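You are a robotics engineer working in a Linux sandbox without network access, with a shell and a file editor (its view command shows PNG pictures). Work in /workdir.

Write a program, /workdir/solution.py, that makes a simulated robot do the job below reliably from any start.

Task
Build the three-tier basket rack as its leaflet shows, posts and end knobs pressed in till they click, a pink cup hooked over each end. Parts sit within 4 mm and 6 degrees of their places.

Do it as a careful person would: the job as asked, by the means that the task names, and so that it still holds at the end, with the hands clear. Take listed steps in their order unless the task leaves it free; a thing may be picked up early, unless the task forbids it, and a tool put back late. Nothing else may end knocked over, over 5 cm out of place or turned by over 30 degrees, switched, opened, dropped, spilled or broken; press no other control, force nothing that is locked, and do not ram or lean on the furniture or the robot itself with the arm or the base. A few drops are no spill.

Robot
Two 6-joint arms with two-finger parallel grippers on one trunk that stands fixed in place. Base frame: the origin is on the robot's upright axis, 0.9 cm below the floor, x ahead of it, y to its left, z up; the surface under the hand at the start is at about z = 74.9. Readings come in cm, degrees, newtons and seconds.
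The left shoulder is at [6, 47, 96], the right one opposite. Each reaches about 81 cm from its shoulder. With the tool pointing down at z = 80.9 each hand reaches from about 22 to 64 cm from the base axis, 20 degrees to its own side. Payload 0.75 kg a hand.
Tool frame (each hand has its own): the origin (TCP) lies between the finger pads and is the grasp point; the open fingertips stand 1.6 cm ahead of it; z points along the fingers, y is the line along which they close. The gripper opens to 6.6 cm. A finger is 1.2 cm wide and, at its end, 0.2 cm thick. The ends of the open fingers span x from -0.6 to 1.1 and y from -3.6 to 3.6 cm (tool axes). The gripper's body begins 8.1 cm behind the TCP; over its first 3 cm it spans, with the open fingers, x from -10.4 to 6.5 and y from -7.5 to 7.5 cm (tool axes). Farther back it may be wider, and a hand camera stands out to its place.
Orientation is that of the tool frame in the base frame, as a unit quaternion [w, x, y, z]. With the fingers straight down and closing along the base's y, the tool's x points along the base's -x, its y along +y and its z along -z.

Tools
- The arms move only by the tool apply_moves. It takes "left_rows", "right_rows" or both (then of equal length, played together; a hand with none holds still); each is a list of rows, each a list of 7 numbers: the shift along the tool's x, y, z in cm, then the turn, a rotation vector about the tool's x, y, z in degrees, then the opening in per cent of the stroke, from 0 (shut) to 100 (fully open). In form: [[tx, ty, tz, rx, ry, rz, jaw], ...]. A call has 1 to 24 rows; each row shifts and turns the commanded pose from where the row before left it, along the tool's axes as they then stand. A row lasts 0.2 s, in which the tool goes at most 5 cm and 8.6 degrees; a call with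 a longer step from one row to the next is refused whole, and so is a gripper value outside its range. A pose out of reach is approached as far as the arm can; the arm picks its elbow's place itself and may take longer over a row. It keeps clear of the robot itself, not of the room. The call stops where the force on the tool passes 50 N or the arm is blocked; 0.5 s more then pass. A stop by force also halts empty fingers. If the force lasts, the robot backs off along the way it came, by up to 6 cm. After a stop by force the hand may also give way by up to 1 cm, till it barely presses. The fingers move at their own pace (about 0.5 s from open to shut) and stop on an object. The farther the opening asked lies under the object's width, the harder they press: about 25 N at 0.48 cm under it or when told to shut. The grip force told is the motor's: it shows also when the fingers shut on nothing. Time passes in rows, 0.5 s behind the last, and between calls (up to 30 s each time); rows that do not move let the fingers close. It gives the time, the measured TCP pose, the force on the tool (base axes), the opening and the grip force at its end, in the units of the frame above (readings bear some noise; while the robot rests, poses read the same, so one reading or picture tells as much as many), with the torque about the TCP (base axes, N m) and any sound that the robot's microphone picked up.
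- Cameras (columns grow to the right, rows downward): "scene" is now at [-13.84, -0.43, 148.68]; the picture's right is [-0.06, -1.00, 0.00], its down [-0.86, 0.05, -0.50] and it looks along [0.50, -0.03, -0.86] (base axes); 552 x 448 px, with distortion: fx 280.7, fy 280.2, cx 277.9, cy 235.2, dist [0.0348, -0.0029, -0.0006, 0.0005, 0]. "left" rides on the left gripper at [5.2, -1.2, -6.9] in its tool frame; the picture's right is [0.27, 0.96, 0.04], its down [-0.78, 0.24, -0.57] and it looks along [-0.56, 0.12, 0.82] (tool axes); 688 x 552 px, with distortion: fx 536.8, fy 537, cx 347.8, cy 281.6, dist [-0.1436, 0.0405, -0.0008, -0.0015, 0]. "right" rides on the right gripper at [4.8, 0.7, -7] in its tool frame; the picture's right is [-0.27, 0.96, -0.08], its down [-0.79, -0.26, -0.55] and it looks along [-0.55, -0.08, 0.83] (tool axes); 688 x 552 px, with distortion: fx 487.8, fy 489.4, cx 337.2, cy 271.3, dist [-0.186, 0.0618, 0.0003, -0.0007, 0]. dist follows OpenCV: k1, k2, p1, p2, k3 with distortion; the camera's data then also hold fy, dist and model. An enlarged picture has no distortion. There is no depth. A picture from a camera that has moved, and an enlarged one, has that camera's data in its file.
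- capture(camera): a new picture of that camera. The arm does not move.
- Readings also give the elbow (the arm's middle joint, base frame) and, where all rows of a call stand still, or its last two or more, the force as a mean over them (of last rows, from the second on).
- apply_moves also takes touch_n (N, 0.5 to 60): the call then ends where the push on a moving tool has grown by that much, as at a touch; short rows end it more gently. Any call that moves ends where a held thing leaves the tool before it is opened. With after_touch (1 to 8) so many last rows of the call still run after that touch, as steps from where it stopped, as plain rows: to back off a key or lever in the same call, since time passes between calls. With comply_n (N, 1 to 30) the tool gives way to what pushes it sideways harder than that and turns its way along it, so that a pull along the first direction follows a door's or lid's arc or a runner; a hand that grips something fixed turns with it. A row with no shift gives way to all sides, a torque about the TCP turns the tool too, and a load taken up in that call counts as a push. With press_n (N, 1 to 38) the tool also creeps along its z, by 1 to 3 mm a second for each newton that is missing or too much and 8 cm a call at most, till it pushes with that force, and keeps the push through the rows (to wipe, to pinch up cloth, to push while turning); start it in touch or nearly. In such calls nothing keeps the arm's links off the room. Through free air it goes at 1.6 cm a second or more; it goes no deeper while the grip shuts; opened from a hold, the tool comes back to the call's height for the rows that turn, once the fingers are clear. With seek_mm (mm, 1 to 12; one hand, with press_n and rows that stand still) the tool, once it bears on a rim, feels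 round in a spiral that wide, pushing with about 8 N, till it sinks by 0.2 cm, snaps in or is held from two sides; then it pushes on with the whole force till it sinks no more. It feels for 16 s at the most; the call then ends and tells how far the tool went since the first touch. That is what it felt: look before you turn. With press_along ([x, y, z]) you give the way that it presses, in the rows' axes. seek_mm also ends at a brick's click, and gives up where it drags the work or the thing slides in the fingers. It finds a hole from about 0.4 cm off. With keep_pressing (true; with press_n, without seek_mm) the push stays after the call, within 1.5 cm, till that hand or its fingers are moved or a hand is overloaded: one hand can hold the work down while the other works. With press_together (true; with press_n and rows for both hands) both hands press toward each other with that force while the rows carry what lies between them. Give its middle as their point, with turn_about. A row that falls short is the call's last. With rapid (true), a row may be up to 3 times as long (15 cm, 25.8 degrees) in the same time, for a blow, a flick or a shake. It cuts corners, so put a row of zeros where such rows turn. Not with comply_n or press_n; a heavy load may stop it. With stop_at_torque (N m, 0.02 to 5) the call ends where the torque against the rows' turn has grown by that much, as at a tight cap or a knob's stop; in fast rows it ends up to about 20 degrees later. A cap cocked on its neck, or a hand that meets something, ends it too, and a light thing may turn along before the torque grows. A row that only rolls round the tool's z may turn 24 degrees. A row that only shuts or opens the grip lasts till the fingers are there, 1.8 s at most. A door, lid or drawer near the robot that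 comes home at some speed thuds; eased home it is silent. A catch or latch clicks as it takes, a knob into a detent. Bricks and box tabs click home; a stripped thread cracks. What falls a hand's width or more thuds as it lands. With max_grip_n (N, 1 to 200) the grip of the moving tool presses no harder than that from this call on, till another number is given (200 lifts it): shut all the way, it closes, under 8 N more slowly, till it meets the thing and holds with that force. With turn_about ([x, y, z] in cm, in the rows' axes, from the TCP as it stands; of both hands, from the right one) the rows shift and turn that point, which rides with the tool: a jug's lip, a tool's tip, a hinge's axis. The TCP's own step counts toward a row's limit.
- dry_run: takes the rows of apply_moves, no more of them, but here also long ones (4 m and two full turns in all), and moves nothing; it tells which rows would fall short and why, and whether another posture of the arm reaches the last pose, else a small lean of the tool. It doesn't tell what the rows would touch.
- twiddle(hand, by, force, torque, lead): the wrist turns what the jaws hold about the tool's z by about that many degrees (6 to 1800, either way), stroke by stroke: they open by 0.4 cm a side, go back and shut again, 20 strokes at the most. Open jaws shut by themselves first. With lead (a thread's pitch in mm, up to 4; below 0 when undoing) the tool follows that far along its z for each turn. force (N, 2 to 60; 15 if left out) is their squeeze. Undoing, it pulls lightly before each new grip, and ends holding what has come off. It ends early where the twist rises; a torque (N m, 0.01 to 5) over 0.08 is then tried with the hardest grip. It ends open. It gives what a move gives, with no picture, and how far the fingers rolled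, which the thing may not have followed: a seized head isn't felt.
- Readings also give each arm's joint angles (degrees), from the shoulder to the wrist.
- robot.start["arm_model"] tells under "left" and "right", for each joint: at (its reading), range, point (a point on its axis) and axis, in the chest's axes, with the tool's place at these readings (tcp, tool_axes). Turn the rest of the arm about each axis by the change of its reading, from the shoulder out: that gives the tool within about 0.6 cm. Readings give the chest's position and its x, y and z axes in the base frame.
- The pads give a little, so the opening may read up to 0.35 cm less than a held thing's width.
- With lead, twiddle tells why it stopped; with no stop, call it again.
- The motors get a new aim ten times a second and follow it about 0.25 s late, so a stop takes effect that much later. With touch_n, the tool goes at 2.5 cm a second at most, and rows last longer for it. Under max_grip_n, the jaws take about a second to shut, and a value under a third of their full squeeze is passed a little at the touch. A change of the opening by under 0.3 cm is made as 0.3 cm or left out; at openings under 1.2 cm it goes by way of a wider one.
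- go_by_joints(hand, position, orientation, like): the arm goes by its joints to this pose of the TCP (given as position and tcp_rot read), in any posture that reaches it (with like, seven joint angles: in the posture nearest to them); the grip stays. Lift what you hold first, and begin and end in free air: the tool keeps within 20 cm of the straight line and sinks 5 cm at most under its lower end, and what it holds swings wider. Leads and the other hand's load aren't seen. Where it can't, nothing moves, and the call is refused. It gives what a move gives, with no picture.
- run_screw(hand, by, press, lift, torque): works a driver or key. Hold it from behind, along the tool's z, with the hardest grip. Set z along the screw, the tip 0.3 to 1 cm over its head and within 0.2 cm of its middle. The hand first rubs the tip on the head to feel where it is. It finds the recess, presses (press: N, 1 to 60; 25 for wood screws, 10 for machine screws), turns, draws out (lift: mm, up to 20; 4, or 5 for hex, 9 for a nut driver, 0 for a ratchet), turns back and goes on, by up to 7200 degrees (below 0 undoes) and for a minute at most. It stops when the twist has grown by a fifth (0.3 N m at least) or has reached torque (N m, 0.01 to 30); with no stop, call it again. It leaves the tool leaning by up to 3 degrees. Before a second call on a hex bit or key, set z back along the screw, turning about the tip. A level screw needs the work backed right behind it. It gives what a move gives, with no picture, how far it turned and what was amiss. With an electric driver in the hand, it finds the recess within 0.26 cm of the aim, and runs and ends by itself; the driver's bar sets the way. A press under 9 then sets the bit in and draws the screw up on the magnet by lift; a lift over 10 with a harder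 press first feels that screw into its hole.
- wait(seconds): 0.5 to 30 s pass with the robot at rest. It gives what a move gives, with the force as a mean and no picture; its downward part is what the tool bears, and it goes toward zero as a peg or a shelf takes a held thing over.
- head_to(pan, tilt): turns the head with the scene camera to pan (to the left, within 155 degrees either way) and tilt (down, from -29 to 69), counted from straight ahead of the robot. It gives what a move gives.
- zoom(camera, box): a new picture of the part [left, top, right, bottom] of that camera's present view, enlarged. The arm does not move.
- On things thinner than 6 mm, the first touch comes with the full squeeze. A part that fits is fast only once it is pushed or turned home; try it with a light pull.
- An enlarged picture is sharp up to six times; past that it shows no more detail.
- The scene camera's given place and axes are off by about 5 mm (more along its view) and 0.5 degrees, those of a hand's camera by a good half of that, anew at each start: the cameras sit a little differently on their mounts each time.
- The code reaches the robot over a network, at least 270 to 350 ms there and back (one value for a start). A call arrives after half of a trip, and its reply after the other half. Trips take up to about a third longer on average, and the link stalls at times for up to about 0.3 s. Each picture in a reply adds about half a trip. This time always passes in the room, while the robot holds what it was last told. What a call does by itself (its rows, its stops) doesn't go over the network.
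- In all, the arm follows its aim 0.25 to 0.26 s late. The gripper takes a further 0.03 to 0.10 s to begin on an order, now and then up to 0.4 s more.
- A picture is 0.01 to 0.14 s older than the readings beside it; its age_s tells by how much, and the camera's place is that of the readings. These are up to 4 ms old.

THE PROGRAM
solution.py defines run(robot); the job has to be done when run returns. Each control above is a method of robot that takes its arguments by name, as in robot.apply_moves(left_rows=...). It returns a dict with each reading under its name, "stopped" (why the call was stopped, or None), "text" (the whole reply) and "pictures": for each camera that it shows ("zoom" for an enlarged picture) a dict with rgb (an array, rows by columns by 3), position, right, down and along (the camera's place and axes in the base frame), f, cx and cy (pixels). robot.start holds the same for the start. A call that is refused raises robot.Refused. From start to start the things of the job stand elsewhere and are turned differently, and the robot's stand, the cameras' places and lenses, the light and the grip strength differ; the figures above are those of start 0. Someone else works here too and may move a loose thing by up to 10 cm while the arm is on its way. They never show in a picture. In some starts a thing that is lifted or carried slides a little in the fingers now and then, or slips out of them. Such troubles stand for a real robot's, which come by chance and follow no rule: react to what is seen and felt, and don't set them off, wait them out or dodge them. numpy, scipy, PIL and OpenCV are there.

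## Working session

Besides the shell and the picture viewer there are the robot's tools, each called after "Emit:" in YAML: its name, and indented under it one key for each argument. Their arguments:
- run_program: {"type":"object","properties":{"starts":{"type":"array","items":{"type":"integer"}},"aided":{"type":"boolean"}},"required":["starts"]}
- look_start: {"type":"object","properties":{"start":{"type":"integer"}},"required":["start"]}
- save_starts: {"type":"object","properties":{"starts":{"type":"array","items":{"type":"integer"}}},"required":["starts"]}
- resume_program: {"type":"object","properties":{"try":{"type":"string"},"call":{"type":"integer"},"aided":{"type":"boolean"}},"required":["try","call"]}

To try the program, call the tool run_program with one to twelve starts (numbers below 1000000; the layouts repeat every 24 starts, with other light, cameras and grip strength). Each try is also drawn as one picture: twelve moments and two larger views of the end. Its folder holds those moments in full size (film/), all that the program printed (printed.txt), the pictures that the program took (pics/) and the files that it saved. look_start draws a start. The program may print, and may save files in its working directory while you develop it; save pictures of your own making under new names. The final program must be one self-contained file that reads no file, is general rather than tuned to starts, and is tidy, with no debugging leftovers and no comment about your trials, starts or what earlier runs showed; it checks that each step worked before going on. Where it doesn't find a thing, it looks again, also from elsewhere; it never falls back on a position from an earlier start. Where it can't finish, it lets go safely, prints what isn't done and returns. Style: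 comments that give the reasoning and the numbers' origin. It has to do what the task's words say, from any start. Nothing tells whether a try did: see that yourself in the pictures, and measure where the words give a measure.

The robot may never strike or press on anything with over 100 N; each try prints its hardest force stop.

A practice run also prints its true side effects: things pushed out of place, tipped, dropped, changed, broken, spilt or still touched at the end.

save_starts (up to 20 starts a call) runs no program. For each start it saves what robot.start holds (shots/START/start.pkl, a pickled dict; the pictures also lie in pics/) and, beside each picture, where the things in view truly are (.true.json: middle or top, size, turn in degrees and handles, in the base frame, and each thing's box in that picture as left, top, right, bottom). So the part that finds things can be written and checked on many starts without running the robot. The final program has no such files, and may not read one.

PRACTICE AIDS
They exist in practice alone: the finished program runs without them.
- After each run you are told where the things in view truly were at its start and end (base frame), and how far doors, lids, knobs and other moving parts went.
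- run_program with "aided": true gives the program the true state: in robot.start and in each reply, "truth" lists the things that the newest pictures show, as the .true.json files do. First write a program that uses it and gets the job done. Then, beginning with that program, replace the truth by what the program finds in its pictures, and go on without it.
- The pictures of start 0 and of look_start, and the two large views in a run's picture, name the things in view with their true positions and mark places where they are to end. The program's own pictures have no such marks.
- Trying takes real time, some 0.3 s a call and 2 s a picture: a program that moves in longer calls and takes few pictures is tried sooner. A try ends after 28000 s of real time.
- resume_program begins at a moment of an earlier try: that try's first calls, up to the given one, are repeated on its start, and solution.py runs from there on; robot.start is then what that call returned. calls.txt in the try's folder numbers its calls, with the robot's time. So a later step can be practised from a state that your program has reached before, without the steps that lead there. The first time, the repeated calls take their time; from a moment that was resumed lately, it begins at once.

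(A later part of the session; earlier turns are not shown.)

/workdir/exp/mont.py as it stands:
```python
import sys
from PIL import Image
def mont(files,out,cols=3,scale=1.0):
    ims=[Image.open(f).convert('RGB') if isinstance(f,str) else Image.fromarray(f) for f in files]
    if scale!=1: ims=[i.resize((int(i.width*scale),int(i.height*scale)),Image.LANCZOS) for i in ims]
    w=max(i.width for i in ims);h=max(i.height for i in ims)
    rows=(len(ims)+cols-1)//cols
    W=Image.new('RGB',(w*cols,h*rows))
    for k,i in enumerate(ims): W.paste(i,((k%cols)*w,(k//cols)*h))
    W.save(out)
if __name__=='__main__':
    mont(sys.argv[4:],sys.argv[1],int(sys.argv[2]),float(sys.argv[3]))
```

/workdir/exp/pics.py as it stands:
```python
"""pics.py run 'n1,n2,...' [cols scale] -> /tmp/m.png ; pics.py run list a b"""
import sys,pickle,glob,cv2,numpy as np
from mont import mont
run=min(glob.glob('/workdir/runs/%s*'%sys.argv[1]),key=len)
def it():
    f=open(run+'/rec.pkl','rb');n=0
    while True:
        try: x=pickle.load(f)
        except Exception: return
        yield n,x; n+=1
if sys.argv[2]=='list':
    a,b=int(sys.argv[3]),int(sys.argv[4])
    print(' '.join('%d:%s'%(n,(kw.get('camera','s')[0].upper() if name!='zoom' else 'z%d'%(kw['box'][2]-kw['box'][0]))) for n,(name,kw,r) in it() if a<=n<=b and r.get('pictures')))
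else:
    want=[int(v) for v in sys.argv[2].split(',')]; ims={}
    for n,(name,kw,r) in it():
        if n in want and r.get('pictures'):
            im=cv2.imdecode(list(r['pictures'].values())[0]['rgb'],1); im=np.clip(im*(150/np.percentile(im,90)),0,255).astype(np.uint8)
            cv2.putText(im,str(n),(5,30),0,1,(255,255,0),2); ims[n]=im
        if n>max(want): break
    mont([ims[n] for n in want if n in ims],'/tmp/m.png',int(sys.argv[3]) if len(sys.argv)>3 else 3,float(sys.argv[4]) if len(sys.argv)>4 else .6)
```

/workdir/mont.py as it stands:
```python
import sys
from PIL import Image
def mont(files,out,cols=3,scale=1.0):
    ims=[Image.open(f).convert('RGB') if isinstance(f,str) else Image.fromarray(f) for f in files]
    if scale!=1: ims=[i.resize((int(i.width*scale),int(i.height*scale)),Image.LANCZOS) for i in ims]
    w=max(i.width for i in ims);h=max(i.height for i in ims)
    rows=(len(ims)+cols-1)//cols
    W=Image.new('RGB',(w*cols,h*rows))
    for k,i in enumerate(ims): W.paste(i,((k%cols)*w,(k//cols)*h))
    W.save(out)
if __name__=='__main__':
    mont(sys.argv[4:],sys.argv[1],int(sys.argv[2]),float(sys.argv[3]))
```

```bash
cd /workdir && cat src/50_bench.py
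```

```text
# ----------------------------------------------------------------------------
# The bench: what stands on it, and how the arms get about without touching it.
# ----------------------------------------------------------------------------

KIT = {"purple": 1, "green": 1, "blue": 1, "cup": 2, "divider": 4, "long post": 4, "short post": 4, "knob": 4}
MIDDLE = np.array([45, 0, SURFACE])  # of the place of work
MAT = 1.0  # the thickness of the mat that the kit is laid out on
# The robot's own platform and the middle of its front edge, as its cameras show them.
BRINK = np.array([17.5, 0, 83.5])
PLATFORM = Convex(BRINK + corners((-38, 0), (-70, 70), (-20, 0)))


class Bench:
    def __init__(self, link):
        self.link = link
        self.arms = [Arm(link, side) for side in ("left", "right")]
        self.things, self.fences, self.holders = [], [], []
        self.scale, self.table = 1.0, SURFACE - MAT
        self.deck = Thing(Shape("platform", 1.0, [corners((-38, 0), (-70, 70), (-4, 0))], []), pose(BRINK))
        self.head = self.mat = self.mat_edge = self.table_edge = None
        self.size_flaw, self.calibration = Flaws([0.04]), []
        self.last_seen = dict.fromkeys(KIT, MIDDLE)
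        self.misgivings = []  # poses of the tools at which something went wrong
        self.suspects = []  # places where something may have been taken for a part
        self.dice = np.random.default_rng(0)

    @property
    def brink(self):
        return self.deck.T[:3, 3]

    def loose(self, *kinds):
        return [t for t in self.things if t.parent is None and not t.fitted and t.shape.kind in (kinds or KIT)]

    def ground(self, x, y):
        """The height at which a thing would rest: on the table, the mat or a basket's floor."""
        on_mat = self.mat is None or self.mat.distance(np.array([x, y, self.table + MAT / 2])) < 0
        floors = [t.world[2, 3] - Basket.DEPTH * self.scale for t in self.things if isinstance(t.shape, Basket)
                  and (abs(put(inv(t.world), [x, y, t.world[2, 3]]))[:2] < t.shape.sockets[0, :2]).all()]
        return max(floors + [self.table + MAT * on_mat])

    def within_work(self, point):
        """Parts lie on the mat, before it or close beside it; what lies farther out belongs to other work."""
        x, y, _ = put(inv(self.mat_edge), point)
        ends = put(inv(self.mat_edge), self.mat.points)[:, 1]
        return x < 40 and ends.min() - 14 < y < ends.max() + 11

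    def credible(self, thing):
        """Behind the fences, white paper and labels can pass for posts and knobs."""
        fenced = any(fence.distance(thing.middle + 12 * Z) < 0 for fence in self.fences)
        suspect = any(norm(thing.middle - spot) < 3 for spot in self.suspects)
        return self.within_work(thing.middle) and not suspect and not (fenced and thing.shape.tint is None)

    def clashes(self, thing):
        """A socket's rim in bright light can pass for a knob, but no part lies inside another."""
        return any(piece.distance(thing.middle) < 0.1 for other in self.things for piece in other.pieces)

    # --- getting to know the robot and the place

    def prepare(self):
        for arm in self.arms:
            self.find_camera(arm)
        for pan, tilt in ((0, 52), (3, 49), (-3, 55)):
            try:
                return self.measure(Head(self.link, pan, tilt))
            except Setback as setback:
                print(f"Setback: {setback}")
                self.park()
        raise Setback("the place of work cannot be made out")

    def measure(self, head):
        self.head, self.things, self.calibration = head, [], []
        self.scale, self.table, self.mat = 1.0, SURFACE - MAT, None
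        for arm in self.arms:
            arm.flaws = Flaws(FLAW_SPREAD)
        sights = self.find_baskets()
        # Till the small parts are known, the arms stay above the tallest of them.
        self.holders = [Convex(corners((20, 75), (-55, 45), (self.table, self.table + 10)))]
        self.fence_in()
        self.calibrate(sights, 7)
        self.table = self.things[0].T[2, 3] - self.things[0].shape.height - MAT
        picture = head.survey()
        # The calibrated world lies up to 1 cm off the robot's own, so the platform is measured like the rest.
        self.deck.expect(pose(self.find_verge(picture, BRINK, 56)[0, 3] * X + BRINK[2] * Z))
        self.find_mat(picture)
        self.find_table_edge()
        self.take_stock(picture)
        self.fence_in()
        self.look_closer()

    def find_camera(self, arm):
        """Parks the arm, and on the way finds how its camera really sits, from the fingers' outlines."""
        arm.resync()
        pictures = [arm.picture()]
        for aims in np.array_split(arm.sweep([arm.aim, arm.home]), 3):
            arm.play(aims, STROKE)
            pictures.append(arm.picture())
        arm.tool.expect(arm.tool.T)
        locate([Sight(picture, arm.tool) for picture in pictures], 0.8)
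        arm.camera.expect(arm.camera.T)

    def find_baskets(self):
        """Gives a sight of each basket, and finds from the first one's size that of the kit, roughly."""
        picture, sights = self.head.overview(), []
        for kind in Basket.COLOURS:
            for factor in (1.0, 0.95, 1.05):
                shape = Basket(kind, self.scale * factor)
                basket, _ = next(self.head.search(picture, shape, lambda: self.things, CELLS, self.ground), (None, 0))
                if basket:
                    break
            else:
                raise Setback(f"the {kind} basket is nowhere to be seen")
            eye = self.head.view.T[:3, 3]
            # The first basket stands well within the mat, so it tells the cameras what is level.
            lean = 2.0 if self.things else 0.03
            basket.expect(pose(basket.T[:3, 3]) @ spun(heading(basket.T[:3, 0])), [4, 4, 4, lean, lean, 3])
            sights.append(Sight(self.head.zoom([basket]), basket))
            locate(sights[-1:], 2.0)
            if not self.things:
                factor = (eye[2] - SURFACE) / (eye[2] - basket.T[2, 3] + basket.shape.height)
                self.scale = basket.shape.scale * factor
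                basket.shape, basket.T[:3, 3] = Basket(kind, self.scale), eye + factor * (basket.T[:3, 3] - eye)
                refine(sights)
                basket.prior[:3, 3] = basket.T[:3, 3]
            print(kind, basket.T[:3, 3], round(sights[-1].support, 2), self.scale)  # DEV
            self.things.append(basket)
        return sights

    def calibrate(self, overhead, views):
        """Fits the errors of the scene camera and the arms to its sights of baskets and to their views of them."""
        head, baskets = self.head.view, [sight.thing for sight in overhead]
        # The task gives the scene camera's error as about 5 mm, more along its view, and 0.5 degrees.
        head.expect(head.T, [0.5, 0.5, 0.8, 0.5, 0.5, 0.5])
        for sight in overhead:
            self.keep_for_calibration([sight])
        self.fit_errors(50.0)
        for arm in self.arms:
            poses = self.viewpoints(arm, [basket.T[:3, 3] for basket in baskets], (20, 36), 60)
            lacking = views
            for _ in range(min(2 * views, len(poses))):
                # Next comes the pose that the arm is least sure of.
                effects = [arm.flaw_effects(T) / PLAY[:, None] for T in poses]
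                self.travel(arm, poses.pop(np.argmax([np.trace(H @ arm.flaws.cov @ H.T) for H in effects])), STROKE)
                picture, effects = arm.picture(), arm.flaw_effects(arm.reading())
                arm.tool.expect(arm.tool.T, effects @ arm.flaws.cov @ effects.T + np.diag(PLAY ** 2))
                sights = [s for s in (Sight(picture, basket, [arm.tool]) for basket in baskets) if s.draw() > 60]
                locate(sights, 2.5)
                print(arm.side, 'cal', gap(arm.tool.prior, arm.tool.T), [round(s.support, 2) for s in sights], round(self.scale, 4))  # DEV
                sights = [sight for sight in sights if sight.support > 0.7]
                if sum(sight.count for sight in sights) > 150:
                    self.keep_for_calibration(sights, arm)
                    self.fit_errors(1.5)
                    lacking -= 1
                arm.refresh()
                if not lacking:
                    break
            if lacking > views / 3:
                raise Setback(f"the {arm.side} hand's camera does not make out the baskets")
        head.expect(head.T)
        print('calibrated', round(self.scale, 4), [round(float(np.median(abs(s.misses()[0]))), 1) for s in self.calibration])  # DEV
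        # The baskets will move; the kept pictures go on showing copies that stay.
        for basket in baskets:
            twin = copy.copy(basket)
            for sight in self.calibration:
                sight.thing = twin if sight.thing is basket else sight.thing
            basket.expect(basket.T)
        self.park()

    def keep_for_calibration(self, sights, arm=None):
        """Hangs a picture on the errors that are sought.

        Pictures cannot tell a larger kit from nearer cameras, but the arms' known
        steps can: so the kit's size enters as a stretch of all the cameras' places.
        """
        picture = sights[0].picture
        W = picture.world
        stretch = np.r_[(W[:3, 3] - MIDDLE) @ W[:3, :3], 0, 0, 0][:, None]
        if arm is None:
            picture.parent = Flawed(pose(), self.size_flaw, stretch, self.head.view)
        else:
            tool = Frame(pose(), PLAY, Flawed(arm.reading(), arm.flaws, arm.flaw_effects(arm.reading())))
            picture.parent = Flawed(arm.camera.T, self.size_flaw, stretch, tool)
            tool.T = inv(tool.parent.T) @ W @ inv(picture.parent.T)
        self.calibration += sights

    def fit_errors(self, tolerance):
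        adjust(self.calibration, tolerance, rounds=2)
        factor = 1 / (1 + self.size_flaw.values[0])
        self.scale *= factor
        self.size_flaw.values[:] = 0
        for sight in self.calibration:
            sight.points = sight.points * factor
        for thing in dict.fromkeys([sight.thing for sight in self.calibration] + self.things):
            thing.shape = shape_of(thing.shape.kind, self.scale)
            thing.T[:3, 3] = MIDDLE + factor * (thing.T[:3, 3] - MIDDLE)
        for each in self.arms:
            each.refresh()

    def find_verge(self, picture, near, length):
        """The straight edge where the table meets something dark: the mat beyond it, or what lies before it."""
        facing = 0 if near[0] > 28 else 180
        verge = Thing(Verge(length), pose(near) @ spun(facing), [8, 0.01, 0.01, 0.01, 0.01, 8])
        sights = self.sights([picture], [verge])
        for sight in sights:
            sight.slide(8, [verge.T @ spun(yaw) for yaw in np.arange(-9, 9.1, 0.4)])
        adjust(sights, 200.0)
        refine(sights)
        print('verge', verge.T[:3, 3], heading(verge.T[:3, 0]), [(round(s.support, 2), s.count) for s in sights])  # DEV
        if support(sights) < 0.5:
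            raise Setback("the edges of the bare table are not to be seen")
        return verge.T @ spun(facing)

    def find_mat(self, picture):
        self.mat_edge = self.find_verge(picture, [39, 0, self.table], 56)
        # Its ends lie where the step from bright to dark gives out.
        ys = np.arange(-60, 60, 0.25)
        before, behind = (picture.colours(picture.pixels(put(self.mat_edge, corners([x], ys, [0])))).mean(1)
                          for x in (-0.7, 0.4))
        dark = ys[ndimage.median_filter(behind < 0.65 * before, 9) & (before > 0.6 * self.head.grey.mean())]
        run = max(np.split(dark, np.flatnonzero(np.diff(dark) > 9) + 1), key=len)
        print('mat ends', run[0], run[-1])  # DEV
        self.mat = Convex(put(self.mat_edge, corners((0, 36), (run[0], run[-1]), (-1, MAT))))

    def find_table_edge(self):
        """The platform hides the table's front edge from the scene camera, so the hands look for it."""
        # The table reaches at least as far as the scene camera sees it over the platform.
        view = self.head.view
        edges = [pose(view.at_height(view.pixels(self.brink), self.table)[0])]
        for arm in self.arms:
            self.travel(arm, pose([25, 12 * arm.sign, 98], turn(-90 * arm.sign * Z) @ DOWN), STROKE)
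            picture = arm.picture()
            uv = picture.pixels(corners(range(23, 33), range(-20, 21), [self.table]))
            arm.grey = np.median(picture.colours(uv[picture.shows(uv) & (uv[:, 1] < 0.3 * picture.size[1])]), axis=0)
            if len(edges) < 2:
                with contextlib.suppress(Setback):
                    edges.append(self.find_verge(picture, [self.brink[0] + 1.5, 0, self.table], 36))
        self.table_edge = edges[-1]

    def fence_in(self):
        """Fences keep the arms off all that is not of the kit: the leaflet, and whatever stands around."""
        z = self.table
        outlines = [put(t.world, t.shape.points) for t in self.things if t.shape.tint is not None or t.sunk]
        leftmost = max(outlines[:3], key=lambda points: points[:, 1].mean())
        low, high = np.vstack(outlines).min(0), np.vstack(outlines).max(0)
        back, middle = leftmost[:, 0].max() + 0.5, leftmost[:, 1].mean()
        self.fences = [Convex(corners(*ranges)) for ranges in (
            ((0, 130), (-90, 90), (z - 30, z)), ((back, 130), (middle - 30, 90), (z, z + 30)),
            ((high[0] + 4, 130), (-90, 90), (z, z + 26)), ((44, 130), (high[1] + 13, 99), (z, z + 26)),
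            ((25, 130), (-99, min(low[1] - 9, -49)), (z, z + 26)), ((0, 130), (-99, min(low[1] - 14, -60)), (z, 150)))]
        self.fences += [Convex(PLATFORM.points + self.brink - BRINK)] + [self.mat] * (self.mat is not None)

    # --- looking

    def screens(self, picture):
        """All that may hide a thing in the picture; first asked for before the arms move on."""
        if picture.robot is None:
            picture.robot = []
            for arm in self.arms:
                limbs = [arm.tool] if arm.camera in picture.chain() else arm.limbs()
                picture.robot += [Thing(limb.shape, limb.world) for limb in limbs]
        return self.things + picture.robot + [self.deck]

    def sights(self, pictures, things):
        out = [Sight(picture, thing, self.screens(picture)) for picture in pictures for thing in things]
        return [sight for sight in out if sight.draw() >= 10]

    def look_from(self, arm, T):
        self.travel(arm, T, STROKE)
        picture = arm.picture()
        self.screens(picture)
        return picture.detached()

    def viewpoints(self, arm, targets, distances, count):
        """Poses, drawn at random and well clear of things, from which the hand's camera sees a target."""
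        view = unit([0.5, 0, 1.2] - arm.camera.T[:3, 3])
        poses = []
        for _ in range(60 * count):
            tip, lean, spin = self.dice.uniform([0, 0, -180], [360, 45, 180])
            R = turn(toward(tip) * lean) @ turn(Z * spin) @ DOWN
            target = targets[self.dice.integers(len(targets))]
            T = pose(target - R @ (arm.camera.T[:3, 3] + view * self.dice.uniform(*distances)), R)
            if (R @ view)[2] < -0.55 and arm.strain(T) < 0.6 and self.clearance(arm, T, STROKE, far=4) >= 4:
                poses.append(T)
                if len(poses) == count:
                    break
        return poses

    def take_stock(self, picture, kinds=tuple(KIT)):
        """Checks the loose things against a picture, and searches it for those that are missing."""
        known = functools.partial(self.screens, picture)
        for thing in self.loose(*kinds):
            whole, T = Sight(picture, thing).draw(border=-1000), thing.T
            for sight in self.sights([picture], [thing]):
                if len(sight.points) > 0.6 * whole:
                    loosen(thing, 0.5)
                    refine([sight])
                    stain = self.head.stain(picture, thing.shape.kind, shaded=True)
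                    if self.head.merit(sight, stain) < 0.72 * fair_merit(thing):
                        self.lose(thing)
                    thing.expect(thing.T if norm(gap(T, thing.T)[:3]) > 0.3 else T)
        # What is plain to see is taken first, so that it is known when a hand goes to look at the rest.
        doubtful, cells = {}, [cell for cell in CELLS if self.within_work([*cell, self.table])]
        for kind in filter(self.missing, kinds):
            offers = self.head.search(picture, shape_of(kind, self.scale), known, cells, self.ground, self.credible)
            offers = (offer for offer in offers if self.credible(offer[0]))
            for thing, worth in offers:
                if worth < 0.65 or not thing.sunk and (thing.shape.tint is None or thing.T[2, 2] < 0.9):
                    doubtful[kind] = itertools.chain([(thing, worth)], offers)
                    break
                self.admit(thing)
                if not self.missing(kind):
                    break
        if picture.parent is self.head.view:
            self.map_holders(picture)
        for kind, offers in doubtful.items():
            for thing, _ in itertools.islice(offers, self.missing(kind) + 2):
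                if self.study(thing, picture) and not self.clashes(thing):
                    self.admit(thing)
                if not self.missing(kind):
                    break

    def missing(self, kind):
        return KIT[kind] - sum(thing.shape.kind == kind for thing in self.things)

    def admit(self, thing):
        # A divider looks much the same either way up.
        thing.expect(thing.T @ pose(R=turn(180 * X * (isinstance(thing.shape, Divider) and thing.T[2, 2] < 0))))
        self.things.append(thing)
        self.last_seen[thing.shape.kind] = thing.middle

    def lose(self, thing):
        print('   lost', thing.shape.kind, thing.middle)  # DEV
        self.things = [other for other in self.things if other is not thing]
        self.last_seen[thing.shape.kind] = thing.middle

    def study(self, thing, first):
        """Looks at a doubtful thing from two more sides; tells whether it is there, and finds how it lies."""
        middle, shape, eyes = thing.middle, thing.shape, [first.world[:3, 3]]
        # Parts that are still missing may stand anywhere, as tall as a long post.
        options = [(arm, T) for arm in self.arms for T in self.viewpoints(arm, [middle], (20, 28), 20)
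                   if T[2, 3] > self.table + 16]
        pieces = [piece for other in self.things if other is not thing for piece in other.pieces]
        pictures = [first]

        def novelty(option):
            eye = (option[1] @ option[0].camera.T)[:3, 3]
            points = put(thing.T, shape.cloud[::5])
            seen = 1 - hidden(pieces, eye, points + unit(eye - points), 0.3).mean()
            return seen ** 2 * min(angle(eye - middle, other - middle) for other in eyes)

        for _ in range(2 if options else 0):
            arm, T = max(options, key=novelty)
            options = [option for option in options if option[0] is arm]
            pictures.append(self.look_from(arm, T))
            eyes.append(pictures[-1].T[:3, 3])
        sights = [Sight(picture, thing, self.screens(picture)) for picture in pictures]
        # One outline tells neither which end is which, nor whether the thing lies on another.
        turns = [thing.T[:3, :3]] + [thing.T[:3, :3] @ turn(180 * X)] * (isinstance(shape, Pegged) and not thing.sunk)
        if shape.kind == "knob" and not thing.sunk:
            turns += [np.eye(3)] + [T[:3, :3] for T in stances(shape)[1][1][::2]]
        best = (0.0, thing.T)
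        for nearer in (0, 1.8, -1.2, 3.6):
            for R in turns:
                thing.expect(pose(middle + nearer * unit(eyes[0] - middle) - R @ shape.middle, R))
                loosen(thing, 0.7)
                locate(sights, 1.5, tries=2)
                best = max(best, (support(sights), thing.T), key=lambda fit: fit[0])
            if best[0] > 0.75:
                break
        thing.expect(best[1])
        print('studied', thing.middle, round(angle(thing.T[:3, 2], Z)), round(heading(thing.T[:3, 2])), round(best[0], 2), nearer, len(pictures))  # DEV
        return best[0] > 0.66 and len(pictures) > 1

    def look_around(self):
        """Takes stock with the scene camera, and searches with the hands' cameras for what that does not show."""
        self.park()
        self.take_stock(self.head.survey())
        self.look_closer()
        self.suspects = []

    def look_closer(self):
        spots = list(corners((29, 45, 60), (-36, -18, 0, 16, 32), [self.table + MAT]))
        spots += [np.array([*self.last_seen[kind][:2], self.table + MAT]) for kind in filter(self.missing, KIT)]
        while spots and any(map(self.missing, KIT)):
            kinds = list(filter(self.missing, KIT))
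            spot = spots.pop(np.argmin(norm(spots - self.last_seen[kinds[0]], axis=1)))
            arm = self.arms[int(spot[1] < 0)]
            poses = self.viewpoints(arm, [spot], (30, 44), 25)
            if poses:
                steepest = max(poses, key=lambda T: unit((T @ arm.camera.T)[:3, 3] - spot)[2])
                self.take_stock(self.look_from(arm, steepest), kinds)

    def map_holders(self, picture):
        """A holder stands where wood is seen both at the height of its top and, unless hidden, at its foot."""
        wood = self.head.stain(picture, "wood")
        xs, ys = np.arange(30, 66, 0.2), np.arange(-50, 42, 0.2)
        top, foot = (corners(xs, ys, [self.table + MAT + z]) for z in (1.6 * self.scale, 0.3))
        covered = ndimage.binary_dilation(wood | silhouette(picture, self.things), iterations=2)
        seen = [ndimage.map_coordinates(mask, picture.pixels(points).T[::-1], order=0).reshape(len(xs), -1)
                for mask, points in ((wood, top), (covered, foot))]
        mask = ndimage.binary_closing(ndimage.binary_opening(seen[0] & seen[1]), np.ones((3, 3)), iterations=5)
        self.holders = [Patch(top.reshape(len(xs), -1, 3), mask)] if mask.any() else []

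    # --- getting about

    def room(self, balls, ignore=(), far=3.0, more=()):
        """The least distance of balls (x, y, z, radius) from all things and some more, up to far."""
        groups = [(balls, self.fences + self.holders)]
        for thing in [*self.things, *more]:
            if thing not in ignore:
                near = balls[norm(balls[:, :3] - thing.middle, axis=1) - balls[:, 3] < thing.shape.radius + far]
                groups += [(near, thing.bulk)] if len(near) else []
        for near, pieces in groups:
            for piece in pieces:
                nearer = near[norm(near[:, :3] - piece.centre, axis=1) - near[:, 3] < piece.radius + far]
                if len(nearer):
                    far = min(far, (piece.distance(nearer[:, :3]) - nearer[:, 3]).min())
                    if far < -1:
                        return far
        return far

    def clearance(self, arm, T, width, ignore=(), far=3.0, loaded=False):
        """The room around the arm at tool pose T, with what it holds if loaded."""
        balls = arm.balls(T, width)
        if loaded and arm.held:
            balls = np.vstack([balls, np.pad(put(T @ arm.held.T, arm.held.shape.cloud), ((0, 0), (0, 1)))])
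        limbs = [limb for other in self.arms if other is not arm and other.held for limb in other.limbs()]
        return self.room(balls, [arm.held, *ignore], far, limbs)

    def route(self, arm, goal, width):
        """Aims that lead to the goal 4 cm clear of things, but for where the way begins and ends."""
        room_at = functools.partial(self.clearance, arm, width=width, far=4, loaded=True)
        ends = [(T, room_at(T)) for T in (arm.tool.T, goal)]
        least = min(0.1, ends[0][1] - 0.4)

        def climb(reading, level, back):
            """Readings up to a level, drawn toward the robot by back or as far as that needs, with a halt there."""
            out, rise = [], level - reading[2, 3]
            for height in np.linspace(0, rise, int(rise / 3.9) + 2)[1:]:
                q = np.clip(arm.joints(pose([-min(height, back), 0, height]) @ reading), JOINT_LOW, JOINT_HIGH)
                fold = max(0, 46 - q[2])
                out.append(arm.links(q + [0, -fold / 2, fold, 0, -fold / 2, 0])[0])
            return out + out[-1:]

        def needed(T):
            return min([3.9] + [room - np.clip(room / 2, 0.2, 0.7) + 0.4 * max(0, norm((T - end)[:2, 3]) - 2)
                                for end, room in ends])

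        last, best = arm.reading_for(goal), (-2.5, None, None)
        levels = [max(arm.aim[2, 3], last[2, 3]) + more for more in (0, 4, 8, 12, 17, 23, 30)]
        for back, level in [(0, 0), *itertools.product((0, 3), levels)]:
            stops = climb(arm.aim, level, back) + climb(last, level, 0)[::-1] if level else []
            aims, rooms, spare = arm.sweep([arm.aim, *stops, last]), [ends[0][1]], 0.0
            for T in arm.trail(aims):
                rooms.append(room_at(T))
                spare = min(spare, rooms[-1] - needed(T)) if rooms[-1] > least else -np.inf
                if spare <= best[0]:
                    break
            else:
                best = (spare, aims, rooms)
            if spare >= 0:
                break
        spare, aims, rooms = best
        if spare < -0.6: print('   tight route', round(spare, 2), [round(r, 2) for _, r in ends])  # DEV
        if aims is None:
            raise Setback(f"there is no clear way for the {arm.side} arm")
        # Within 2 cm of things the arm goes at a third of its pace.
        return [aim for k, (a, b) in enumerate(zip([arm.aim] + aims, aims))
                for aim in (between(a, b, 1.4) if min(rooms[k:k + 2]) < 2 else [b])]

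    def travel(self, arm, goal, opening=None):
        """One arm works at a time; the other waits at home, unless it holds something out."""
        if goal is not arm.home:
            self.park(but=arm)
        arm.resync()
        arm.play(self.route(arm, goal, max(arm.width, opening or 0)), opening)

    def park(self, but=None):
        for arm in self.arms:
            if not (arm is but or arm.at_home or arm.held):
                self.travel(arm, arm.home)

    def best_pose(self, arm, poses, width, ignore=(), bound=np.inf, lift=5.0, taking=None):
        """The cheapest of the tool's poses, by the arm's ease and the room around it, and its cost."""
        costs = []
        for T in poses:
            cost = arm.strain(T) if T[2, 3] - 9 * T[2, 2] > self.table + 4 else np.inf
            if cost < bound:
                q = arm.joints(T)
                cost = max(cost, arm.strain(raised(T, lift))) + (q[3] / 160) ** 2 + (q[5] / 400) ** 2
                cost += sum(0.5 for bad in self.misgivings if abs((T - bad)[:3] * [1, 1, 1, 0.12]).max() < 0.4)
            costs.append(cost)
        best = (bound, None)
        for k in np.argsort(costs):
            if costs[k] >= best[0]:
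                break
            room = self.clearance(arm, poses[k], width, ignore, far=1.0)
            if taking and room > 0.05:
                # On their way in the fingertips may pass close over a holder, but must not catch on it.
                room = min(room, 2 * self.clearance(arm, poses[k], taking.shape.girth, [taking], far=0.5))
            if room < 0.05:
                continue
            # The robot keeps its hand 6 mm off the platform, going by its uncorrected readings.
            balls = arm.balls(raised(arm.reading_for(poses[k]), -1), width)
            room = min(room, (PLATFORM.distance(balls[:, :3]) - balls[:, 3]).min() - 0.6)
            cost = costs[k] + (1 - room) ** 4
            if room > 0.05 and cost < best[0]:
                # Beyond the fingers the hand's shape is known less well, and it sways more.
                body = self.room(arm.balls(poses[k], width)[len(arm.finger_cloud):], [arm.held, *ignore], 2.5)
                cost += (1 - body / 2.5) ** 2
                best = min(best, (cost, poses[k]), key=lambda pair: pair[0])
        return best
```

```bash
cd /workdir && python3 exp/pics.py 021_start25 738,739,807,808 2 0.9
```

```text
(no output)
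```

View /tmp/m.png

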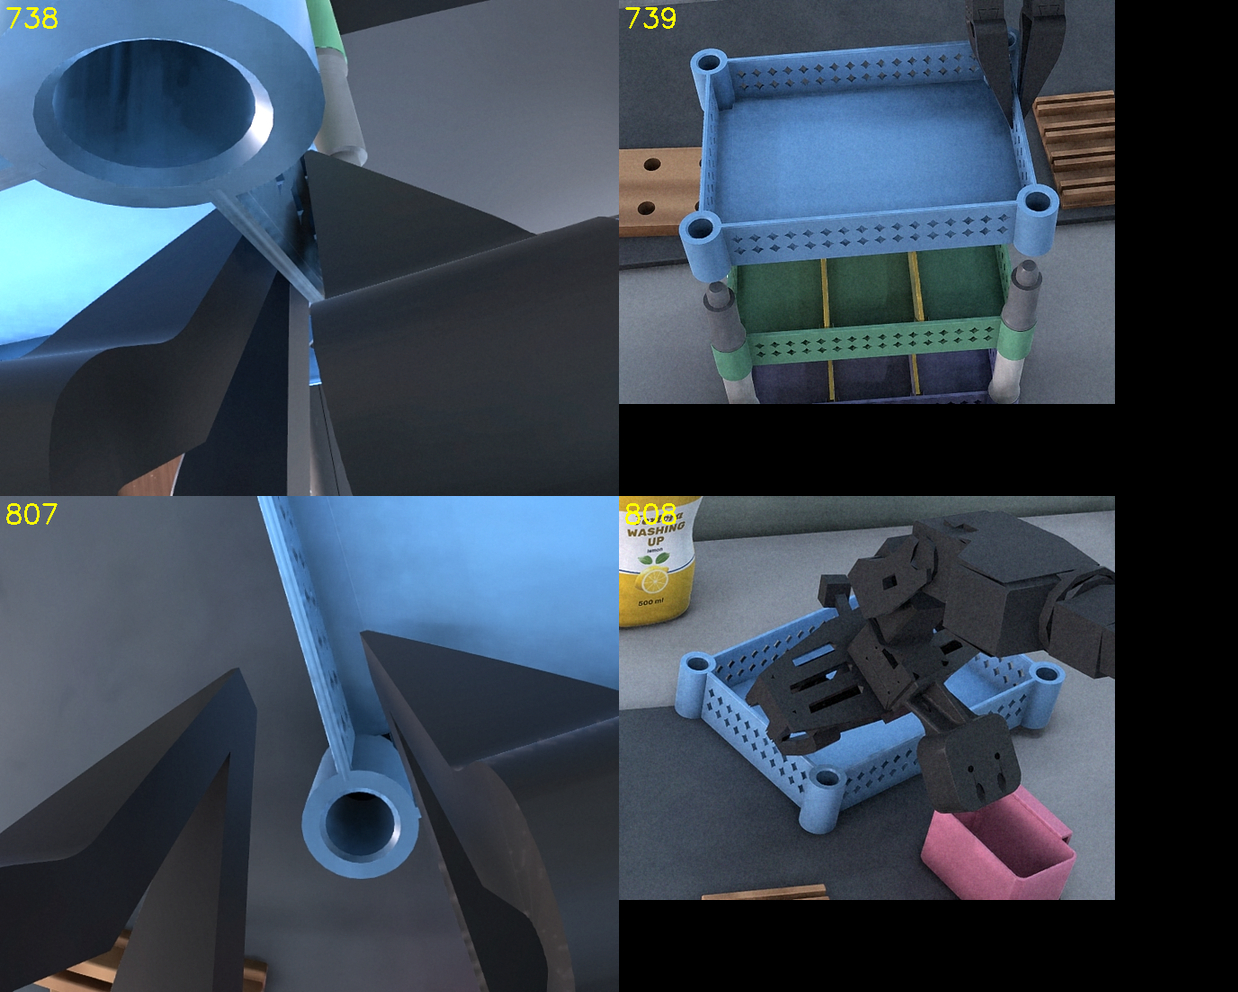

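```bash
cd /workdir && cat src/30_vision.py
```

```text
# ----------------------------------------------------------------------------
# Vision. Everything is measured the same way: a shape's edges are drawn into
# the pictures, and the poses are shifted till they lie on the edges seen there.
# ----------------------------------------------------------------------------

# Neighbouring samples of one edge err together, so each is trusted to 2 pixels
# only, although an edge is found to about a quarter of a pixel.
EDGE_SIGMA = 2.0


class Frame:
    """An uncertain pose within a parent frame (None: the world)."""

    effects = np.eye(6)

    def __init__(self, T, spread=None, parent=None):
        self.parent = parent
        self.expect(T, spread)

    def expect(self, T, spread=None):
        """spread: six standard deviations or a covariance, in own axes; None fixes the pose."""
        self.T, self.prior = T.copy(), T.copy()
        self.cov = self.info = None
        if spread is not None:
            spread = np.asarray(spread, float)
            self.cov = np.diag(spread ** 2) if spread.ndim == 1 else spread
            self.info = np.linalg.inv(self.cov)

    @property
    def world(self):
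        return self.T if self.parent is None else self.parent.world @ self.T

    def chain(self):
        return [self] + (self.parent.chain() if self.parent else [])

    @property
    def unknown(self):
        return self

    def lack(self):
        return gap(self.T, self.prior)

    def move(self, step):
        self.T = self.T @ nudge(step)


class Flaws:
    """Small unknown errors that several frames share."""

    def __init__(self, spread):
        self.values, self.cov = np.zeros(len(spread)), np.diag(np.square(spread))
        self.info = np.linalg.inv(self.cov)

    def lack(self):
        return -self.values

    def move(self, step):
        self.values = self.values + step


class Flawed(Frame):
    """A frame that flaws move off its reading; effects (6 rows) tells how."""

    def __init__(self, reading, flaws, effects, parent=None):
        self.reading, self.flaws, self.effects, self.parent = reading, flaws, effects, parent

    @property
    def T(self):
        return self.reading @ nudge(self.effects @ self.flaws.values)

    @property
    def unknown(self):
        return self.flaws


class Thing(Frame):
    """A frame with a shape."""

    def __init__(self, shape, T, spread=None, parent=None):
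        super().__init__(T, spread, parent)
        self.shape = shape
        self.sunk = False  # it stands in its wooden holder, which hides its foot
        self.fitted = False  # it has become a part of the rack
        self.clicked = False
        self.origin = None  # the seat that it was taken from

    @property
    def pieces(self):
        return placed(self.shape.pieces, tuple(self.world.flat))

    @property
    def bulk(self):
        """What the hands keep off. They come and go from above, so they must not get under a tier."""
        return placed(self.shape.columns if self.fitted else self.shape.pieces, tuple(self.world.flat))

    @property
    def middle(self):
        return put(self.world, self.shape.middle)


class Picture(Frame):
    """A picture; as a frame it is its camera (x right, y down, z along the view)."""

    def __init__(self, data, camera=None, grey=None):
        axes = squared(np.array([data["right"], data["down"], data["along"]]).T)
        super().__init__(pose() if camera else pose(data["position"], axes), parent=camera)
        raw = data["rgb"].astype(np.float32)
        self.rgb = cv2.GaussianBlur(raw, (0, 0), 0.7)
        self.size = np.array(raw.shape[1::-1])
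        self.f = np.array([data["f"], data.get("fy", data["f"])])
        self.c = np.array([data["cx"], data["cy"]])
        self.dist = np.array(data.get("dist", np.zeros(5)), float)
        self.grain = max(0.5, 1.5 * float(np.median(abs(raw - self.rgb))))
        self.grey = grey  # the bare table's colour in this camera
        self.robot = None  # the robot's parts, where they were when it was taken
        self.stains, self._slopes = {}, {}

    def detached(self):
        """Takes the picture off its camera, so that it keeps its pose when the arm moves on."""
        T, self.parent = self.world, None
        self.expect(T)
        return self

    def hsv(self):
        """Hue, strength and light, with the table's grey as white, which undoes the colour cast."""
        return cv2.split(cv2.cvtColor(self.rgb / np.float32(self.grey), cv2.COLOR_RGB2HSV))

    def project(self, local):
        """Pixels of points in the camera's axes, by OpenCV's lens model."""
        x = local[..., :2] / np.maximum(local[..., 2:], 0.3)
        u, v = x[..., :1], x[..., 1:]
        r2 = np.minimum(u * u + v * v, 1.6)
        k1, k2, p1, p2, _ = self.dist
        skew = np.concatenate([2 * p1 * u * v + p2 * (r2 + 2 * u * u), p1 * (r2 + 2 * v * v) + 2 * p2 * u * v], -1)
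        return (x * (1 + k1 * r2 + k2 * r2 * r2) + skew) * self.f + self.c

    def pixels(self, points):
        return self.project(put(inv(self.world), points))

    def rays(self, uv):
        K = np.array([[self.f[0], 0, self.c[0]], [0, self.f[1], self.c[1]], [0, 0, 1]])
        x = cv2.undistortPoints(np.array(uv, float).reshape(-1, 1, 2), K, self.dist).reshape(-1, 2)
        return unit(np.c_[x, np.ones(len(x))]) @ self.world[:3, :3].T

    def at_height(self, uv, z):
        rays, eye = self.rays(uv), self.world[:3, 3]
        return eye + rays * (z - eye[2]) / rays[:, 2:]

    def shows(self, uv, border=4):
        return ((uv > border) & (uv < self.size - 1 - border)).all(axis=-1)

    def colours(self, uv):
        uv = np.asarray(uv, np.float32)
        grid = uv.reshape(len(uv), -1, 2)
        return cv2.remap(self.rgb, grid, None, cv2.INTER_LINEAR,
                         borderMode=cv2.BORDER_REPLICATE).reshape(*uv.shape[:-1], 3)

    def per_cm(self, point):
        return self.f[0] / max(put(inv(self.world), point)[2], 5.0)

    def slopes(self, tint):
        """Edge directions at half size, all clear edges counting alike.

        With a tint they point to where that colour fades. Without, either side
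        may be the brighter one, so the angle is doubled.
        """
        key = None if tint is None else tuple(tint)
        if key not in self._slopes:
            image = cv2.GaussianBlur(self.rgb if tint is None else self.rgb @ tint, (0, 0), 1.1)
            gx, gy = (cv2.Sobel(image, cv2.CV_32F, *d) / 8 for d in ((1, 0), (0, 1)))
            floor = 0.5 + 0.4 * self.grain
            if tint is None:
                field = np.dstack([(gx * gx - gy * gy).sum(2), 2 * (gx * gy).sum(2)])
                field /= ((gx * gx + gy * gy).sum(2) + 3 * floor ** 2)[..., None]
            else:
                field = -np.dstack([gx, gy]) / (np.hypot(gx, gy) + floor)[..., None]
            self._slopes[key] = np.ascontiguousarray(cv2.GaussianBlur(field, (0, 0), 0.8)[::2, ::2])
        return self._slopes[key]


class Sight:
    """The edges of one thing as one picture should show them."""

    def __init__(self, picture, thing, screens=()):
        self.picture, self.thing = picture, thing
        self.screens = [other for other in screens if other is not thing]
        self.support, self.count = 0.0, 0

    @property
    def tolerance(self):
        """The miss in pixels that still counts as a match; the shapes are good to about 0.4 mm."""
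        return float(np.clip(0.04 * self.picture.per_cm(self.thing.middle), 1.3, 2.0))

    def draw(self, T=None, border=4):
        picture = self.picture
        T = self.thing.world if T is None else T
        eye = picture.world[:3, 3]
        points, along, outward = self.thing.shape.edges(put(inv(T), eye))
        M = inv(picture.world) @ T
        uv = picture.project(put(M, points))
        keep = picture.shows(uv, border) & (put(M, points)[:, 2] > 4)
        if self.thing.sunk:
            keep &= ~self.thing.shape.buried(points)
        ray = unit(put(T, self.thing.shape.middle) - eye)
        pieces = [piece for other in self.screens
                  if norm(np.cross(ray, other.middle - eye)) < other.shape.radius + 1.5 * self.thing.shape.radius
                  for piece in other.pieces]
        # The line of sight ends 3 mm short, so that a thing is not hidden by what it merely touches.
        world = put(T, points[keep])
        keep[keep] = ~hidden(pieces, eye, world + 0.3 * unit(eye - world), 0.06)
        self.points, self.uv = points[keep], uv[keep]
        tangent = unit(picture.project(put(M, self.points + 0.01 * along[keep])) - self.uv)
        self.normal = np.c_[tangent[:, 1], -tangent[:, 0]]
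        out = picture.project(put(M, self.points + 0.01 * outward[keep])) - self.uv
        self.normal[(out * self.normal).sum(1) < 0] *= -1
        return len(self.points)

    def scores(self, reach, field):
        """How well the drawn edges match at each shift (in steps of 2 pixels) up to reach.

        field holds the picture's slopes and, as a third layer or not at all, where it has the thing's colour.
        """
        r = int(reach / 2) + 1
        cells, inner = (np.round((self.uv - k * self.normal) / 2).astype(int) for k in (0, 2))
        low, high = cells.min(0) - 2, cells.max(0) + 3
        n = self.normal
        if self.thing.shape.tint is None:
            n = np.c_[n[:, 0] ** 2 - n[:, 1] ** 2, 2 * n[:, 0] * n[:, 1]]
        template = np.zeros((*(high - low)[::-1], field.shape[2]), np.float32)
        np.add.at(template[..., :2], tuple((cells - low).T[::-1]), n)
        np.add.at(template[..., 2:], tuple((inner - low).T[::-1]), 0.6)
        window = cv2.warpAffine(field, np.c_[np.eye(2), r - low], tuple(int(v) for v in high - low + 2 * r),
                                flags=cv2.INTER_NEAREST)
        _, score, _, at = cv2.minMaxLoc(cv2.matchTemplate(window, template, cv2.TM_CCORR))
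        return score / (len(cells) + 10), 2.0 * (np.array(at) - r)

    def slide(self, reach_cm, poses=(None,)):
        """Finds the thing roughly: the best of the poses, slid about in the picture."""
        reach = reach_cm * self.picture.per_cm(self.thing.middle)
        best = (0.0, None, None)
        for T in poses:
            if self.draw(T, border=-reach / 2) < 12:
                continue
            score, shift = self.scores(reach, self.picture.slopes(self.thing.shape.tint))
            if score > best[0]:
                best = (score, T, shift)
        score, T, shift = best
        if shift is None:
            self.points = self.points[:0]
        else:
            self.draw(T, border=-reach / 2)
            self.found, self.weight = self.uv + shift, np.ones(len(self.uv))
        return score, T

    def snap(self, reach):
        """Finds each edge sample's edge within reach pixels along its normal."""
        if not self.draw():
            return
        steps = np.arange(-reach - 1, reach + 1.01, 0.5)
        line = self.uv[:, None] + steps[None, :, None] * self.normal[:, None]
        side = 1.5 * self.normal[:, None, ::-1] * [1, -1]
        colours = sum(self.picture.colours(line + k * side) for k in (-1, 0, 1)) / 3
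        fall = colours[:, :-2] - colours[:, 2:]
        tint = self.thing.shape.tint
        fall = norm(fall, axis=2) / 1.4 if tint is None else fall @ tint
        before, here, after, steps = fall[:, :-2], fall[:, 1:-1], fall[:, 2:], steps[2:-2]
        least = 0.6 + 0.6 * self.picture.grain
        peaks = np.where((here >= before) & (here > after) & (here > least), here, 0.0)
        # The root keeps a strong edge nearby from outbidding the thing's own, weaker one.
        pick = np.arange(len(peaks)), (np.sqrt(peaks) * np.exp(-0.5 * (steps / reach) ** 2)).argmax(1)
        bend = np.minimum(before[pick] - 2 * here[pick] + after[pick], -1e-6)
        offset = steps[pick[1]] + 0.25 * np.clip((before[pick] - after[pick]) / bend, -1, 1)
        self.found = self.uv + offset[:, None] * self.normal
        self.weight = np.minimum(peaks[pick] / (3 * least), 1.0)

    def misses(self):
        """Each sample's miss in pixels, its place in the world and the miss's gradient there."""
        world = put(self.thing.world, self.points)
        uv = self.picture.pixels(world[None] + np.vstack([np.zeros(3), 0.01 * np.eye(3)])[:, None])
        miss = ((uv - self.found) * self.normal).sum(2)
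        return miss[0], world, (miss[1:] - miss[0]).T / 0.01


def unknowns(sights):
    found = dict.fromkeys(frame.unknown for s in sights for frame in s.thing.chain() + s.picture.chain())
    return [unknown for unknown in found if unknown.info is not None]


def adjust(sights, tolerance, rounds=3):
    """Robust Gauss-Newton steps on all that is uncertain behind the sights."""
    slots, size = {}, 0
    for unknown in unknowns(sights):
        slots[unknown] = slice(size, size + len(unknown.info))
        size += len(unknown.info)
    for _ in range(rounds if size else 0):
        A, b = np.zeros((size, size)), np.zeros(size)
        for unknown, slot in slots.items():
            A[slot, slot] = unknown.info
            b[slot] = unknown.info @ unknown.lack()
        for sight in sights:
            if not len(sight.points):
                continue
            miss, world, slope = sight.misses()
            J = np.zeros((len(miss), size))
            for sign, chain in ((1, sight.thing.chain()), (-1, sight.picture.chain())):
                for frame in chain:
                    if frame.unknown in slots:
                        W = frame.world
                        moment = np.radians(np.cross(world - W[:3, 3], slope))
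                        own = np.c_[slope @ W[:3, :3], moment @ W[:3, :3]]
                        J[:, slots[frame.unknown]] += sign * own @ frame.effects
            weight = sight.weight / (1 + (miss / tolerance) ** 2) ** 2 / EDGE_SIGMA ** 2
            A += J.T @ (J * weight[:, None])
            b -= J.T @ (miss * weight)
        cov = np.linalg.inv(A)
        step = cov @ b
        for unknown, slot in slots.items():
            unknown.move(step[slot])
            unknown.cov = cov[slot, slot]


def refine(sights, reaches=(7, 4, 2.5, 2.5)):
    """Fits the sights' frames, and notes the share of each sight's edges that was found."""
    for reach in reaches:
        for sight in sights:
            sight.snap(reach)
        adjust(sights, 0.6 * reach)
    for sight in sights:
        sight.count = len(sight.points)
        if sight.count:
            # Without a tint any edge counts, and grain alone makes faint ones: these count less.
            worth = sight.weight if sight.thing.shape.tint is None else np.minimum(2 * sight.weight, 1)
            sight.support = float(np.mean(worth * (abs(sight.misses()[0]) < sight.tolerance)))


def support(sights):
    return sum(s.support * s.count for s in sights) / (sum(s.count for s in sights) + 5)


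def locate(sights, reach_cm, tries=10, enough=0.88):
    """Fits from several first guesses, drawn from the frames' spreads, and keeps the best.

    One fit alone can settle a little way along a wall, where most edges still match.
    """
    frames = unknowns(sights)
    first = [frame.T.copy() for frame in frames]
    expected = sum(sight.draw() for sight in sights)
    fullest = sorted(sights, key=lambda sight: len(sight.points))[-1:]
    dice = np.random.default_rng(1)
    best = (-np.inf, first)
    for attempt in range(tries):
        for frame, T in zip(frames, first):
            scatter = np.linalg.cholesky(np.linalg.inv(frame.info)) @ dice.normal(size=6)
            frame.T = T @ nudge(scatter * (attempt > 2))
        if attempt:
            # A sight that shows little may slide to the wrong place, so every other guess does without those.
            leading = sights if attempt % 2 else fullest
            for sight in leading:
                sight.slide(reach_cm)
            adjust(leading, 200.0)
        refine(sights, (12, 8, 5, 3) if attempt else (6, 4, 3))
        share = support(sights) * min(1, sum(sight.count for sight in sights) / (0.8 * expected + 1))
        strain = sum(gap(f.prior, f.T) @ f.info @ gap(f.prior, f.T) for f in frames)
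        if share - 0.002 * strain > best[0]:
            best = (share - 0.002 * strain, [frame.T.copy() for frame in frames])
        if best[0] > enough:
            break
    for frame, T in zip(frames, best[1]):
        frame.T = T
    refine(sights, (3, 2.5))
```

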